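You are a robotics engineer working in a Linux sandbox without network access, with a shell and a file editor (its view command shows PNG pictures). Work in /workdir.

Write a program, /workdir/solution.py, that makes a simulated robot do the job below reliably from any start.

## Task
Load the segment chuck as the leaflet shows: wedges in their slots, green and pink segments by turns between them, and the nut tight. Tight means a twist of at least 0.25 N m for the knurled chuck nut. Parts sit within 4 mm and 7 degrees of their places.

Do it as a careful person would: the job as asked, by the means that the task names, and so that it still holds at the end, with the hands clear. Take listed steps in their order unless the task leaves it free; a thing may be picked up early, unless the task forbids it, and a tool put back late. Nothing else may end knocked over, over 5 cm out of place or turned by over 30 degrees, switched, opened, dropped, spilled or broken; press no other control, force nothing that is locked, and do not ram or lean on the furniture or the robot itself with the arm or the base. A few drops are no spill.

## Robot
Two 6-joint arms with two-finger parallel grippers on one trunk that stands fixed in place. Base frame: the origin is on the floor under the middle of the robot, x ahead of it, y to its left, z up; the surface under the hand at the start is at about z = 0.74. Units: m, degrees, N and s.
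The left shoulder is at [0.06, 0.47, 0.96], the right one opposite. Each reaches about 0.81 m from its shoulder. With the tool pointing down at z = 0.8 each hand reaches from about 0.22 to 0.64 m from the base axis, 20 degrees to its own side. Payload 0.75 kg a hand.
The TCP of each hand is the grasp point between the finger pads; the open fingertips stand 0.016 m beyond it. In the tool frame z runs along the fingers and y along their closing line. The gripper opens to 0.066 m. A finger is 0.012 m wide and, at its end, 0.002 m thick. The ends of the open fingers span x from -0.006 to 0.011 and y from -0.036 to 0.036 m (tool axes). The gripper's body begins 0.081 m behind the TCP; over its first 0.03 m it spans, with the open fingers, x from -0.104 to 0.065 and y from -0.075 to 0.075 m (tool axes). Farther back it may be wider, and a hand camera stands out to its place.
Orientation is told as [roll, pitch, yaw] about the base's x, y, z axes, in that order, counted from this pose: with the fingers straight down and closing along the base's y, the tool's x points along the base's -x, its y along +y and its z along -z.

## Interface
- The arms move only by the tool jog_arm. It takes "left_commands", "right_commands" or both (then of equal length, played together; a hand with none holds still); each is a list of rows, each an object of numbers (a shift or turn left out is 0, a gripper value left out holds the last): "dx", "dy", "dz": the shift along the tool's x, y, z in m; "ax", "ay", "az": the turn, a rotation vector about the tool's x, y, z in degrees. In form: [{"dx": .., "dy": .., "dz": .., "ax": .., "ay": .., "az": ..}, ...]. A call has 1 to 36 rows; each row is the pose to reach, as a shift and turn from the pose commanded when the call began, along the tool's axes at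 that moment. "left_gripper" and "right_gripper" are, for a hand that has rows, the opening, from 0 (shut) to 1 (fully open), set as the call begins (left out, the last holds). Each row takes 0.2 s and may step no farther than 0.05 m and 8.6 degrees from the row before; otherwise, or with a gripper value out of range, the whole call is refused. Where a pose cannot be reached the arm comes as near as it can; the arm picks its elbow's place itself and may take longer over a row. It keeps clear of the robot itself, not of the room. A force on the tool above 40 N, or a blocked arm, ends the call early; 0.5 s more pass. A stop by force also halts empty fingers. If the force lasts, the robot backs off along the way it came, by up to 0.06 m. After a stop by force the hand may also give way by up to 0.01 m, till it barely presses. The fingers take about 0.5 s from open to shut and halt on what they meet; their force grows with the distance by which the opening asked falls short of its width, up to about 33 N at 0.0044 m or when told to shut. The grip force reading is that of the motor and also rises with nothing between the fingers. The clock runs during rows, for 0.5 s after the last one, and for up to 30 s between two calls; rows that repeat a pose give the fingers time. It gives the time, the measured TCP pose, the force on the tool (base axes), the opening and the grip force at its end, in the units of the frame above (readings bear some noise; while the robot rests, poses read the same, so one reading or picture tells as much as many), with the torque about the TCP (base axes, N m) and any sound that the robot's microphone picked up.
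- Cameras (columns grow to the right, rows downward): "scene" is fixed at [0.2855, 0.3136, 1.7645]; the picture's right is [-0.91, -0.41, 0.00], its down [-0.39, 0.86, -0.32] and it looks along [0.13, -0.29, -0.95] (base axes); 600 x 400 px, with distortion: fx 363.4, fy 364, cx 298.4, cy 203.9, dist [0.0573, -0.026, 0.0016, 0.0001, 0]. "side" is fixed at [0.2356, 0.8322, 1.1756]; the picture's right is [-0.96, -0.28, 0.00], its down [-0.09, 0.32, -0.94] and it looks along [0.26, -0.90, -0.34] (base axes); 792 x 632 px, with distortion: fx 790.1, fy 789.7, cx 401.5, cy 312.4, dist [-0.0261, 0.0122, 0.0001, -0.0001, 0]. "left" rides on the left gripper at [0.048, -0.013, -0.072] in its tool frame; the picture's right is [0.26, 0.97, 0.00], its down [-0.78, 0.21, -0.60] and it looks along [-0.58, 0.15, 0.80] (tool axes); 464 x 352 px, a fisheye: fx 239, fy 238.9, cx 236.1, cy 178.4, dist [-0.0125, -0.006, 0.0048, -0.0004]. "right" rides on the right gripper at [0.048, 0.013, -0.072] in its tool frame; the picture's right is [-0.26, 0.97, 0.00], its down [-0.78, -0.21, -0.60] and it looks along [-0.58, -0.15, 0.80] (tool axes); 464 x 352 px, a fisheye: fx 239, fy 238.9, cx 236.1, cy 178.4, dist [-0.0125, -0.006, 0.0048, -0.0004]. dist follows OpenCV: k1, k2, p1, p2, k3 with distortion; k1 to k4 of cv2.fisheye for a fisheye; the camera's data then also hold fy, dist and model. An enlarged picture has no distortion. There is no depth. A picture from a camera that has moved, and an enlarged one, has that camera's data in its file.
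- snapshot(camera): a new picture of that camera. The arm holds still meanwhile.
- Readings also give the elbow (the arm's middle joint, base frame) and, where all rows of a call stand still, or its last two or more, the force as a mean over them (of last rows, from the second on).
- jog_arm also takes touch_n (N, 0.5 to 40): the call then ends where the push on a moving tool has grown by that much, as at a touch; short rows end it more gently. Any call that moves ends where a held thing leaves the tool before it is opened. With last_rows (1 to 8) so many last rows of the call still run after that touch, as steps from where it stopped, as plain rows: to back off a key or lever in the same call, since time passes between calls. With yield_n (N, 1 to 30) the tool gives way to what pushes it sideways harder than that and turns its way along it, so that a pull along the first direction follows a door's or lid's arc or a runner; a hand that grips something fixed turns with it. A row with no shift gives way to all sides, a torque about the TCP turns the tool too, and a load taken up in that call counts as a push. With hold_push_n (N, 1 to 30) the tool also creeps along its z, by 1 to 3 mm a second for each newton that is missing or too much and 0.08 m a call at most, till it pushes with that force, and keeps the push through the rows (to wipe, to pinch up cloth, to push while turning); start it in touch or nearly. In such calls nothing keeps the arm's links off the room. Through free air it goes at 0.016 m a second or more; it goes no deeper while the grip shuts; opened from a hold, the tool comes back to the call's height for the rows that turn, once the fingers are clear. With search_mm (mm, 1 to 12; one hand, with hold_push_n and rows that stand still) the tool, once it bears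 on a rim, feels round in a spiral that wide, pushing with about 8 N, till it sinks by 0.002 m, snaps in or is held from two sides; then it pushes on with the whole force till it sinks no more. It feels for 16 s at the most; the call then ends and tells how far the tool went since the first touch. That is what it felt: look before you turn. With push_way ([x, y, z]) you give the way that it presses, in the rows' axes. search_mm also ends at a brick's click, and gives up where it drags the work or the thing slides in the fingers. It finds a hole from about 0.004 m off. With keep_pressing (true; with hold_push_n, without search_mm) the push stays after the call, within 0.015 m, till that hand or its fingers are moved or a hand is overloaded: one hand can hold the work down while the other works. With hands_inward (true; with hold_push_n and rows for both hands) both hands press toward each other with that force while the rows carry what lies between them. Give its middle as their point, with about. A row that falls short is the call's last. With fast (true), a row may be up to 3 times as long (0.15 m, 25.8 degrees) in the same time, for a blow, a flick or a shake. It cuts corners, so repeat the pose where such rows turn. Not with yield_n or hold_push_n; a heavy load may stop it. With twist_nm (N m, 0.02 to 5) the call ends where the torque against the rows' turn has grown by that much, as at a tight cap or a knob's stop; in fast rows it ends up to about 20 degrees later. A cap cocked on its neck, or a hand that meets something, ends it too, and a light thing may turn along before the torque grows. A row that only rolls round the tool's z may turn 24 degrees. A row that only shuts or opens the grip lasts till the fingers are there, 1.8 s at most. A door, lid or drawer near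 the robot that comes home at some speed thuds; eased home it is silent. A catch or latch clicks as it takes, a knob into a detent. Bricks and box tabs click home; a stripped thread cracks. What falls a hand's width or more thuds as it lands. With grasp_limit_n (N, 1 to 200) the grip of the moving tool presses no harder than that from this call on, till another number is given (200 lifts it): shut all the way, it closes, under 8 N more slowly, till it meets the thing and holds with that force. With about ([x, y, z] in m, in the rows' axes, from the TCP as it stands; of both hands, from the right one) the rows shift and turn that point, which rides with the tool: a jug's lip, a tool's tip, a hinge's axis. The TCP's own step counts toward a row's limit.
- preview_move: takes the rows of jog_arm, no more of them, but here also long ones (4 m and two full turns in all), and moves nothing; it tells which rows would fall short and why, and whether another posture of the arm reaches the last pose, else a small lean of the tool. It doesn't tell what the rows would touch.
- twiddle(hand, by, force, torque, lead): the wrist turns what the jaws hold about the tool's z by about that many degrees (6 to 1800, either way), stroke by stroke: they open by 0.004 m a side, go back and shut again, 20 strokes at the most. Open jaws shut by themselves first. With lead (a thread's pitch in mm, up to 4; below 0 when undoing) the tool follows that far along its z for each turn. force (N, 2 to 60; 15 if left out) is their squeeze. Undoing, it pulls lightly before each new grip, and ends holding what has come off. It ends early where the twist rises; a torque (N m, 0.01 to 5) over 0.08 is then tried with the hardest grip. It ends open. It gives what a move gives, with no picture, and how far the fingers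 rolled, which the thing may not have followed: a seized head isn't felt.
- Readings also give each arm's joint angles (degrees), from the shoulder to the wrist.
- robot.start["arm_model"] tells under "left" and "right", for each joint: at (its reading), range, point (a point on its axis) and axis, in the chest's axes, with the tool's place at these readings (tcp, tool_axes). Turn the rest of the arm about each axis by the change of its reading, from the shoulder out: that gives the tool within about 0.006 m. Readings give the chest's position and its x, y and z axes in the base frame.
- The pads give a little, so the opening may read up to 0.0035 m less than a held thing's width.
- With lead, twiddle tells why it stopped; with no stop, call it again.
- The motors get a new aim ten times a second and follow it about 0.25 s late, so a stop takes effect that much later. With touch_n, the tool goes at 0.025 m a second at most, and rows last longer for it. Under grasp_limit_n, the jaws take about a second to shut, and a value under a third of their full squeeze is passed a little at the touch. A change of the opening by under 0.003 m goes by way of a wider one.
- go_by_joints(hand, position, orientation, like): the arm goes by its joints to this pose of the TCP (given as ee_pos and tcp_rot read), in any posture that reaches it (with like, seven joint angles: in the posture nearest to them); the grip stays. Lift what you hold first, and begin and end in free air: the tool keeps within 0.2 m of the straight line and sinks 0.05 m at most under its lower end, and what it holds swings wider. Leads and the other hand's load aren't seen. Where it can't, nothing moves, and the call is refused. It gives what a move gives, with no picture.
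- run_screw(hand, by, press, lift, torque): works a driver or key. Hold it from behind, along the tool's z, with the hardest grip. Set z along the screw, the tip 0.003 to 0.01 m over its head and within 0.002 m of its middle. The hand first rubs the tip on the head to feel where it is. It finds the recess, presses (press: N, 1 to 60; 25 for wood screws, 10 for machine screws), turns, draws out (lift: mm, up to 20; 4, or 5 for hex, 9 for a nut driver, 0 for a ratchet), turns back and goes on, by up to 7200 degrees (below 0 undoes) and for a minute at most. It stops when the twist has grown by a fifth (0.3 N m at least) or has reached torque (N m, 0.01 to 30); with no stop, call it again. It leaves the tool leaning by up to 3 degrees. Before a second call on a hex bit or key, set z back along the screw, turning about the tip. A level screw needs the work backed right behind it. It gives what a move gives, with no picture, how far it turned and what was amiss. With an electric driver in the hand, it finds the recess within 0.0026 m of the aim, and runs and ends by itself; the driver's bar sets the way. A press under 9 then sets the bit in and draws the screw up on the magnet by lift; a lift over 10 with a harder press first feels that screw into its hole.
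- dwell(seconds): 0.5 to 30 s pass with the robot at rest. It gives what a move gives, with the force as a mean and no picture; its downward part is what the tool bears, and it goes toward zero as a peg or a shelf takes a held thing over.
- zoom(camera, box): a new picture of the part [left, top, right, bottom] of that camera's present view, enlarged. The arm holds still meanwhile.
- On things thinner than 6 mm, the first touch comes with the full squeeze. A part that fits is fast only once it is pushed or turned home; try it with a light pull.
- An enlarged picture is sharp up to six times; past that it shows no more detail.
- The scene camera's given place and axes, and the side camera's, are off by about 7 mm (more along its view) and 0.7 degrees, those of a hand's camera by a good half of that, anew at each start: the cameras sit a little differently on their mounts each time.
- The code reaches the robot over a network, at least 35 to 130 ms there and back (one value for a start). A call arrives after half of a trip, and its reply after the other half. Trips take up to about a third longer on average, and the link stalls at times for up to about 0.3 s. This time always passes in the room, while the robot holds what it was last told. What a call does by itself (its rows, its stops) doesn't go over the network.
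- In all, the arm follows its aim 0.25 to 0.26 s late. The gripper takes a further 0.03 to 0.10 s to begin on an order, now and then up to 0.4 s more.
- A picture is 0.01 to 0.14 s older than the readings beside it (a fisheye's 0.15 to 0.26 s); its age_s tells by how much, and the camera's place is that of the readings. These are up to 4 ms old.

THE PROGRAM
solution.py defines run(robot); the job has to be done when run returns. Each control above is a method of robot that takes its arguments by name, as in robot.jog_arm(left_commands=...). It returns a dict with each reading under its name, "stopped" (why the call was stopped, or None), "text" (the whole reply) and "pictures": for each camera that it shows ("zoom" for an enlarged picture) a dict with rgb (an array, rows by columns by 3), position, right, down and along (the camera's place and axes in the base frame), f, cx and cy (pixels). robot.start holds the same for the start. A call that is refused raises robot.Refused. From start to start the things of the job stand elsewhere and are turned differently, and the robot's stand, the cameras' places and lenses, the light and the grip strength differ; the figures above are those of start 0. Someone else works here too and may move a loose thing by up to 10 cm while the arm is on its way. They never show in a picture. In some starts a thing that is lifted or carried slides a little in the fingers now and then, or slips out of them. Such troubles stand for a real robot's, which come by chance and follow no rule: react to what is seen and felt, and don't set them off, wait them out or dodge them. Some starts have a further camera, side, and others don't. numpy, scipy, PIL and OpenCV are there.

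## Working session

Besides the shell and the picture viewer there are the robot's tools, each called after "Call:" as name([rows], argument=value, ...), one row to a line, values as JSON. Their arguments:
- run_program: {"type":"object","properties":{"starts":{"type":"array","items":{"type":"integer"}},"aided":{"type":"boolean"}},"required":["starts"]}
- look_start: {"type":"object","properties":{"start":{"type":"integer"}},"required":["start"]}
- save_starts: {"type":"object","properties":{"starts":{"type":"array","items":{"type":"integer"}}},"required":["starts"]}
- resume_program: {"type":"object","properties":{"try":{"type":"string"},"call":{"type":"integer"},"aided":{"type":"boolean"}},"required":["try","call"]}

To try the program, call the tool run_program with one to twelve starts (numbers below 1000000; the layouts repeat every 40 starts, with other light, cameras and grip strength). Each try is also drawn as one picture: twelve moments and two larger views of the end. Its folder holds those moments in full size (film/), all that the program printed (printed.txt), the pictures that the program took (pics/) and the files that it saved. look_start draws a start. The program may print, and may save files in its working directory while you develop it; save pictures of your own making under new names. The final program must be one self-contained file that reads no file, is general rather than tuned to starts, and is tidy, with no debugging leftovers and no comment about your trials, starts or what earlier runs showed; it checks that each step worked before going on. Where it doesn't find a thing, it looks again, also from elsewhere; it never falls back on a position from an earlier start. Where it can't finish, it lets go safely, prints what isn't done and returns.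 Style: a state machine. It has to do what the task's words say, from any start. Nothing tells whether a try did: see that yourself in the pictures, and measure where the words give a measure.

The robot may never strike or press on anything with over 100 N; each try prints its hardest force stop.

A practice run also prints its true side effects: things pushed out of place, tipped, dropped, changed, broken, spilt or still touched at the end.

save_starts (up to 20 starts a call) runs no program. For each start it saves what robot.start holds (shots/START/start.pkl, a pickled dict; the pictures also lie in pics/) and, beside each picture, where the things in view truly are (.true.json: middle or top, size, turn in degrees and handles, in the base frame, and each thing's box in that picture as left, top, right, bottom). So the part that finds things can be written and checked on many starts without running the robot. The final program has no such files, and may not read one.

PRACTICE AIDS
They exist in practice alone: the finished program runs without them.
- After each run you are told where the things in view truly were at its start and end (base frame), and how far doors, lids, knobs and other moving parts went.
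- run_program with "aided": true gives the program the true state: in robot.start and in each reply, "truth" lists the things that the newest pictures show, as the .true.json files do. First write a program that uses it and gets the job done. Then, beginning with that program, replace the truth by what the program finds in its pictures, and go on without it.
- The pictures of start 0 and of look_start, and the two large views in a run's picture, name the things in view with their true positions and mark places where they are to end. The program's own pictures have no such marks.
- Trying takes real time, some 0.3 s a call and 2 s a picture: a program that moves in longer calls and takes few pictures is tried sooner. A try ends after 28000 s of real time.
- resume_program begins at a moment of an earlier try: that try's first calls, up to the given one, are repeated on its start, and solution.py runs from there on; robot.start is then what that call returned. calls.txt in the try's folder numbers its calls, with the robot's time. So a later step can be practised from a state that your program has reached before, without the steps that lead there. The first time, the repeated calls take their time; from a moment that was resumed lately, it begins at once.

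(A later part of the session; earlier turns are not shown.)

```bash
cd /workdir && python3 dev/build.py lim && cat dev/lim.py && cat src/k_job.py
```

```text
2393 lines
LIMIT=2200
# ---------------------------------------------------------------- the job

DRAG_PULL, DRAG_LIFT = 9.0, 7.0
STROKE, ROLL = 165 * DEG, 24 * DEG      # the wrist's way to either side, and its turn in a row
PITCH = 1.75 * MM
NUT_GRIP, NUT_OPENING = 0.014, 0.057    # the TCP's height over the nut's foot, and the gap that clears it
SNUG, TIGHT, ENOUGH, AMPLE = 0.15, 0.25, 0.33, 0.42   # twists on the nut, N m
MOST_SWIVEL = 15 * DEG                  # a part that has turned farther in the fingers is taken anew
MOST_TRIES = 18
STANCES = [((-32, 32), 0.11), ((-65, 10), 0.05), ((65, -10), 0.05)]   # two turns of a hand, and how far back it stands
SWEEP = [np.array([x, y, TABLE_Z]) for y in (0.45, 0.15, -0.15, -0.45) for x in (0.36, 0.60)]
RETRY_OFFSETS = np.array([(0, 0, 0), (0, 0, 0), (0.5, 0.8, 0), (0.5, -0.8, 0), (-0.8, 0, 0)]) * MM


def facing(arm, point):
    """The tool's axes with the fingers down and the camera looking toward a point."""
    way = point - arm.chain.shoulder
    return rot(UP * np.arctan2(way[1], way[0])) * (-1, 1, -1)


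def at_height(T, height):
    return shifted(T, UP * (TABLE_Z + height - T[2, 3]))


class Job:
    """The state machine: each state does one step, checks it and gives the next state."""

    def __init__(self, robot):
        self.robot = robot
        self.arms = [Arm(robot, side) for side in ("left", "right")]
        self.bench = Bench()
        self.lost = True          # whether the chuck is still to be found
        self.unsure = False       # whether the seated parts want a closer look
        self.viewpoints = []
        self.calibrated = False
        self.inspected = False
        self.pick = None
        self.spot = None
        self.drags = 0
        self.progress = 0         # the most parts that have been in place
        self.tries = 0            # picks and troubles since then
        self.strokes = 0
        self.idle_twists = []
        self.snug = False
        self.twist = 0.0          # the most that the nut has been tightened with, once it was down
        self.finished = False

    def run(self, state):
        while state and self.tries < MOST_TRIES + 6:
            try:
                state = state()
            except Exception as trouble:   # whatever it is, the hands are first freed safely
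                print(f"Trouble: {trouble}.")
                self.tries += 1
                state = self.recover
        self.report()

    def report(self):
        placed = Counter(part.kind for part in self.bench.seated.values())
        undone = [f"{count} {kind} not in place" for kind, count in (Counter(ORDER) - placed).items()]
        if not self.finished or self.twist < TIGHT:
            undone.append("nut not tight")
        if self.unsure:
            undone.append("not every seat is confirmed")
        print("Not done: " + ", ".join(undone) if undone else f"Done: the nut is tight at {self.twist:.2f} N m.")

    # -- steps that the states share

    def park(self, arm):
        if not arm.parked:
            spot = arm.chain.shoulder + (0.17, np.sign(arm.chain.shoulder[1]) * 0.17, 0.03)
            arm.move(*route(arm, self.bench, pose(spot, facing(arm, spot))), stride=FAST)
            arm.parked = True

    def travel(self, arm, goal, gap=None):
        """Goes to over the goal; the fingers are set only once they are clear of everything."""
        for other in self.arms:
            if other is not arm:
                self.park(other)
        way = route(arm, self.bench, goal)
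        if gap is not None and len(way) > 1:
            arm.move(way.pop(0), stride=FAST)
        arm.move(*way, stride=FAST, gap=gap)

    def expect(self, arm, body):
        if not look(arm, self.bench, body):
            raise Trouble(f"the {body.kind} does not show as it should")

    def overlook(self, arm, point, turn, back, height):
        """Brings the open hand to where its camera looks down at a point."""
        R = rot(UP * turn) @ facing(arm, point)
        goal = at_height(pose(point + R[:, 0] * back, R), height)
        while arm.solve(goal)[1] < 0.04:
            goal = shifted(goal, facing(arm, goal[:3, 3])[:, 0] * 0.01)
        self.travel(arm, goal, OPEN)

    def let_go(self, arm, gap, rise):
        arm.grip(gap)
        arm.load = None
        arm.move(shifted(arm.tool, UP * rise))

    # -- states

    def survey(self):
        """Takes stock with the scene camera, and notes where a hand's camera should look for what it misses."""
        bench = self.bench
        for arm in self.arms:
            self.park(arm)
        view = top_view(self.robot)
        sight = Sight(view, view.told)
        bench.edge, bench.leaflet, bench.loose = sight.near_edge(), sight.find_leaflet(), []
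        sight.cover(bench.leaflet, 10)
        self.lost = not sight.find_chuck(bench)
        self.unsure |= not self.lost and min(sight.seats(bench).values(), default=1) < FOUND
        hints = find_parts([sight], bench) + ([bench.chuck.middle] if self.unsure else [])
        self.viewpoints = [(point, *stance) for stance in STANCES for point in hints[:3]]
        self.viewpoints += [(point, *STANCES[0]) for point in [body.middle for body in bench.bodies()[:1]] + SWEEP]
        return self.search

    def search(self):
        """Looks from two sides with a hand's camera at the next viewpoint, as long as anything is amiss."""
        bench = self.bench
        if not self.lost and not self.calibrated:
            return self.calibrate
        if not self.viewpoints or not (self.lost or self.unsure or bench.missing()) or self.tries > MOST_TRIES:
            return self.plan
        point, turns, back = self.viewpoints.pop(0)
        arm = min(self.arms, key=lambda arm: norm(point - arm.chain.shoulder))
        shots, steady = [], True
        for turn in turns:
            self.overlook(arm, point, turn * DEG, back, 0.17)
            view = arm.picture()
            steady &= look(arm, bench, view=view)
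            shots.append((view, arm.camera))
        sights = [Sight(*shot) for shot in shots]
        if self.lost:
            sights[0].cover(bench.leaflet, 10)
            self.lost = not sights[0].find_chuck(bench)
            return self.search
        self.viewpoints[:0] = [(hint, *STANCES[1]) for hint in find_parts(sights, bench)[:1]
                               if turns is STANCES[0][0] and norm(hint - point) < 0.25]
        if self.unsure and steady and not bench.missing() and norm(point - bench.chuck.middle) < 0.01:
            self.unsure = False
            if ("plate", 0) not in bench.seated:
                review_seats(shots, bench)
        return self.search

    def calibrate(self):
        """Lets each hand look at the chuck, which shows how far its readings are off."""
        for arm in self.arms:
            for turn, height in ((25 * DEG, 0.19), (-25 * DEG, 0.15)):
                self.overlook(arm, self.bench.chuck.middle, turn, 0.11, height)
                self.expect(arm, self.bench.chuck)
        self.calibrated = True
        return self.search

    def plan(self):
        bench = self.bench
        kind = bench.next_kind()
        self.tries = 0 if len(bench.seated) > self.progress else self.tries + 1
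        self.progress = max(self.progress, len(bench.seated))
        if self.finished or self.tries > MOST_TRIES:
            return self.rest
        if self.lost:
            raise Trouble("the chuck is not found")
        if kind is None:
            return self.reach_nut
        bench.lane = []
        self.pick = cheapest(stray_pick(bench, self.arms, part) for part in bench.loose if not bench.stands_free(part))
        if not self.pick and kind == "plate" and not self.inspected:
            self.inspected = True
            return self.survey
        if not self.pick and not bench.seated and self.drags < 3:
            self.pick = self.plan_lane()
        self.pick = (self.pick or plan_pick(bench, self.arms, kind)
                     or cheapest(push_pick(bench, self.arms, part) for part in bench.loose if part.kind == kind)
                     or clearing_pick(bench, self.arms, kind))
        if not self.pick:
            raise Trouble(f"no {kind} is found within reach")
        return self.take

    def plan_lane(self):
        """The pick that slides the empty chuck within both arms' reach, or clears its way, if there is need."""
        bench = self.bench
        self.spot, pick, in_way = plan_drag(bench, self.arms)
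        if in_way:
            way = self.spot - bench.chuck.T[:3, 3]
            bench.lane = [bench.chuck.at(shifted(bench.chuck.T, way * k / 4)) for k in range(1, 5)]
            pick = relay_pick(bench, self.arms, in_way[0])
        if not pick:
            bench.lane = []
        return pick

    def take(self):
        bench, (_, arm, part, hold, width, _) = self.bench, self.pick
        top = TABLE_Z + RIM_TOP if part is bench.chuck else apply(part.T, part.shape.corners)[:, 2].max()
        over = UP * (top + 0.012 - apply(part.T @ hold, hand_points(width))[:, 2].min())
        self.travel(arm, shifted(part.T @ hold, over + UP * 0.02), opening(width))
        self.expect(arm, part)
        for _ in range(3):
            arm.move(shifted(part.T @ hold, over), stride=FAST)
            self.expect(arm, part)
            if arm.miss(arm.within_reach(shifted(part.T @ hold, over)), PAD) < 4 * MM:
                break
        goal = part.T @ hold
        arm.settle(arm.within_reach(shifted(goal, over)), min(2.5 * MM, (opening(width) - width) / 3), PAD)
        if arm.sink(goal) < 0.007:
            arm.settle(goal, 1.3 * MM, PAD)
        if arm.miss(goal, PAD) > 3.5 * MM:
            bench.mishaps.append(goal)
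            raise Trouble(f"the fingers did not get round the {part.kind}")
        if width == 0:
            return self.push
        arm.grip(0)
        if not max(width - 0.017, 0.003) < arm.gap < width + 0.008:
            raise Trouble(f"the fingers did not close on the {part.kind}")
        if part is bench.chuck:
            return self.drag
        bench.loose.remove(part)
        arm.carry(part.at(part.T @ hold @ inverse(squared(part.kind, hold))), apply(hold, PAD))
        arm.move(shifted(arm.tool, UP * 0.022))
        if arm.gap < 0.006:
            raise Trouble(f"the {part.kind} slipped out of the fingers")
        return self.seat if self.pick.place else self.set_down

    def push(self):
        arm, part = self.pick.arm, self.pick.part
        way = unit((part.middle - apply(arm.tool, PAD)) * (1, 1, 0))
        self.bench.mishaps.append(arm.tool)
        arm.follow(arm.path([shifted(arm.tool, way * PUSH)], SLOW))
        arm.move(shifted(arm.tool, UP * 0.03 - way * 0.01))
        return self.survey

    def drag(self):
        """Pulls the chuck along its lane, easing its weight; the motors lead by what the pull bends the arm."""
        arm, bench = self.pick.arm, self.bench
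        self.drags += 1
        start = arm.tool
        way = self.spot - bench.chuck.T[:3, 3]
        lead = arm.chain.jacobian(arm.q)[:3].T @ ((unit(way) * DRAG_PULL + UP * DRAG_LIFT) @ start[:3, :3]) / STIFFNESS
        for _ in range(int(norm(way) / 0.02) + 4):
            done = (arm.tool - start)[:3, 3] @ unit(way)
            if done > norm(way) - 0.006 or abs(lead[0]) > 6.5 * DEG:
                break
            try:
                arm.follow(arm.path([shifted(start, unit(way) * min(done + 0.022, norm(way)))], SLOW), lead=lead)
            except Trouble:
                break
            lead = arm.command - arm.q - arm.sag - arm.play * arm.way
        bench.chuck.T = shifted(bench.chuck.T, (arm.tool - start)[:3, 3] * (1, 1, 0))
        arm.relax()
        self.let_go(arm, 0.026, 0.03)
        return self.survey

    def seat(self):
        bench, arm, name = self.bench, self.pick.arm, self.pick.place
        place = PLACES[name]

        def aim(height, aside=0.0):
            return at_height(goal @ pose(offset + X * aside), height) @ inverse(arm.load.T)

        def best_pose():
            cost, poses = seating_costs(bench, arm, name, inverse(arm.load.T)[None], np.array([self.pick.width]))
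            return poses[0] if np.isfinite(cost[0]) else None

        def foot():
            return (arm.tool @ arm.load.T)[2, 3] - TABLE_Z

        def swivel():
            return norm(difference(inverse(self.pick.tool), arm.load.T)[3:])

        for attempt, offset in enumerate(RETRY_OFFSETS):
            goal = best_pose()
            if goal is None:
                break
            if attempt == 0:
                self.travel(arm, aim(place.hover + 0.012, place.aside))
            else:
                arm.move(shifted(arm.tool, UP * (place.hover + 0.004 - foot())))
            for _ in range(4):
                self.expect(arm, bench.chuck)
                hover = aim(place.hover, place.aside)
                if swivel() > MOST_SWIVEL or arm.miss(arm.within_reach(hover), arm.load.T[:3, 3]) < 3 * MM:
                    break
                arm.move(hover)
            if swivel() > MOST_SWIVEL or best_pose() is None:
                break
            if name[0] not in ROUND:
                goal = bench.place_pose(name)
            arm.move(*[aim(place.gate + 0.0035, place.aside)] * (place.aside != 0), aim(place.gate))
            self.expect(arm, bench.chuck)
            for _ in range(3):
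                if arm.miss(aim(min(foot(), place.gate + MM)), arm.load.T[:3, 3]) > 0.7 * MM:
                    lower = min(foot() - 0.7 * MM, place.gate)
                    arm.move(aim(lower if lower > place.ledges[0] + MM else place.gate))
            if name[0] == "nut":
                arm.sink(aim(STUD_TOP - 0.007))
                return self.start_nut
            entered = all(arm.sink(aim(ledge - 0.0055), 0.003) < 0.0035 for ledge in place.ledges)
            if entered and self.press_home(arm, goal):
                part = bench.seated[name] = arm.load.at(goal)
                self.let_go(arm, arm.gap + 0.009, 0.035)
                if not (look(arm, bench, part) and bench.place_of(part)):
                    del bench.seated[name]
                    raise Trouble(f"the {part.kind} does not show in its place")
                return self.plan
        arm.move(shifted(arm.tool, UP * (place.hover + 0.004 - foot())))
        self.unsure = True
        return self.set_down

    def press_home(self, arm, goal):
        """Lowers the held part straight down until it stands; tells whether it has got to the goal's height."""
        for _ in range(3):
            left = (arm.tool @ arm.load.T - goal)[2, 3]
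            arm.follow(arm.path([shifted(arm.tool, -UP * (max(left, 0) + 0.004))], SLOW))
            left = (arm.tool @ arm.load.T - goal)[2, 3]
            if arm.bears or -1.5 * MM < left < MM:
                break
            arm.hang_free()
        return left < 0.0045

    def set_down(self):
        """Stands the held part on a free spot. If this hold allows none, the hand returns to where it took the part."""
        bench, arm = self.bench, self.pick.arm
        staging = Staging(bench, self.arms, arm.load.at(arm.tool @ arm.load.T))
        goal = landing = staging.best(arm, inverse(arm.load.T), arm.gap)[1]
        if goal is None:
            goal = self.pick.part.T
            landing = goal @ self.pick.tool @ arm.load.T
            landing = shifted(landing, UP * (self.pick.part.bottom - arm.load.at(landing).bottom))

        def aim(height):
            return shifted(landing, UP * height) @ inverse(arm.load.T)

        self.travel(arm, aim(0.03))
        look(arm, bench)
        arm.move(aim(0.012))
        look(arm, bench)
        arm.settle(aim(0.010), 2 * MM)
        if arm.sink(aim(-0.004)) < 0.002:
            arm.sink(shifted(arm.tool, -UP * 0.006))
        part = arm.load.at(goal)
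        bench.loose.append(part)
        self.let_go(arm, arm.gap + 0.016, 0.04)
        self.expect(arm, part)
        return self.survey if self.unsure else self.plan

    def start_nut(self):
        """Turns the nut on to its thread, and tries it with a light pull."""
        arm, bench = self.pick.arm, self.bench
        before = arm.q[5]
        if arm.roll(STROKE - before, ROLL / 2, 2 * SNUG):
            arm.roll(before - arm.q[5], ROLL / 2)
        low = arm.tool
        arm.follow(arm.path([shifted(low, UP * 0.008)], SLOW))
        if (arm.tool - low)[2, 3] > 0.0045 and arm.force[2] > -10:
            arm.move(shifted(arm.tool, UP * 0.012))
            raise Trouble("the nut did not take the thread")
        arm.relax()
        bench.seated["nut", 0] = arm.load.at(at_height(bench.chuck.T, (low @ arm.load.T)[2, 3] - TABLE_Z - MM))
        arm.load = None
        return self.grip_nut

    def reach_nut(self):
        nut = self.bench.seated["nut", 0]
        poses = [pose(nut.T[:3, 3] + UP * 0.05, facing(arm, nut.middle)) for arm in self.arms]
        arm, goal = min(zip(self.arms, poses), key=lambda pair: pair[0].strain(pair[1]))
        self.pick = Pick(0, arm, nut, None, None, ("nut", 0))
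        self.travel(arm, goal, NUT_OPENING)
        arm.move(goal)
        self.expect(arm, nut)
        return self.grip_nut

    def grip_nut(self):
        arm, nut = self.pick.arm, self.bench.seated["nut", 0]
        arm.grip(NUT_OPENING)
        arm.roll(-STROKE - arm.q[5], ROLL)
        self.expect(arm, nut)
        goal = pose(nut.T[:3, 3] + UP * NUT_GRIP, rot(np.cross(arm.tool[:3, 2], -UP)) @ arm.tool[:3, :3])
        arm.settle(goal, 1.5 * MM, tries=3)
        if arm.miss(goal) > 3.5 * MM:
            raise Trouble("the fingers did not get round the nut")
        arm.grip(0)
        if not 0.035 < arm.gap < 0.046:
            raise Trouble("the fingers did not close on the nut")
        return self.tighten if self.snug else self.turn_nut

    def turn_nut(self):
        """One stroke of the wrist, which ends early where the nut comes down on the collar."""
        arm, nut = self.pick.arm, self.bench.seated["nut", 0]
        before = arm.q[5]
        self.snug = arm.roll(STROKE - before, ROLL, SNUG)
        nut.T = shifted(nut.T, -UP * PITCH * (arm.q[5] - before) / (2 * np.pi))
        self.strokes += 1
        if self.strokes > 16:
            return self.finish
        if not self.snug:
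            self.idle_twists.append(arm.twist)
        return self.grip_nut

    def tighten(self):
        """Turns in small steps until the twist is ample or the fingers slip."""
        arm = self.pick.arm
        idle = np.clip(np.median(self.idle_twists or [0.12]), 0.05, 0.2)
        twists, peaks = [0.0], [0.0]
        while peaks[-1] < AMPLE and len(peaks) < 40 and (len(peaks) < 8 or peaks[-1] > peaks[-6] + 0.02):
            arm.roll(4 * DEG, 3 * DEG)
            twists.append(arm.twist - idle)
            peaks.append(max(peaks[-1], np.mean(twists[-2:])))
        arm.relax()
        self.twist = max(self.twist, peaks[-1])
        self.snug = peaks[-1] > SNUG
        self.strokes += 1
        return self.finish if self.twist > ENOUGH or self.strokes > 16 else self.grip_nut

    def finish(self):
        arm, nut = self.pick.arm, self.bench.seated["nut", 0]
        self.let_go(arm, NUT_OPENING, 0.04)
        self.expect(arm, nut)
        if nut.T[2, 3] > TABLE_Z + COLLAR_TOP + 0.004:
            self.twist = 0.0
        self.finished = True
        return self.survey

    def rest(self):
        for arm in self.arms:
            self.park(arm)
        return None

    def recover(self):
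        """Puts down what a hand still holds, frees the hands and takes stock anew."""
        bench = self.bench
        for arm in self.arms:
            arm.read(self.robot.dwell(seconds=0.5))
            self.unsure |= bool(bench.seated) and norm((arm.tool[:3, 3] - bench.chuck.middle)[:2]) < 0.2
            if arm.load and arm.gap > 0.006:
                bench.mishaps.append(arm.tool)
                part = arm.load.at(arm.tool @ arm.load.T)
                if part.bottom > TABLE_Z + 0.003 and not bench.place_of(part) and self.tries < MOST_TRIES + 3:
                    arm.move(shifted(arm.tool, UP * 0.03))
                    return self.set_down
                bench.add(part)
            if not arm.parked:
                self.let_go(arm, max(arm.gap + 0.009 * arm.shut, 0.02), 0.03)
        return self.survey


def run(robot):
    job = Job(robot)
    job.run(job.survey)
```

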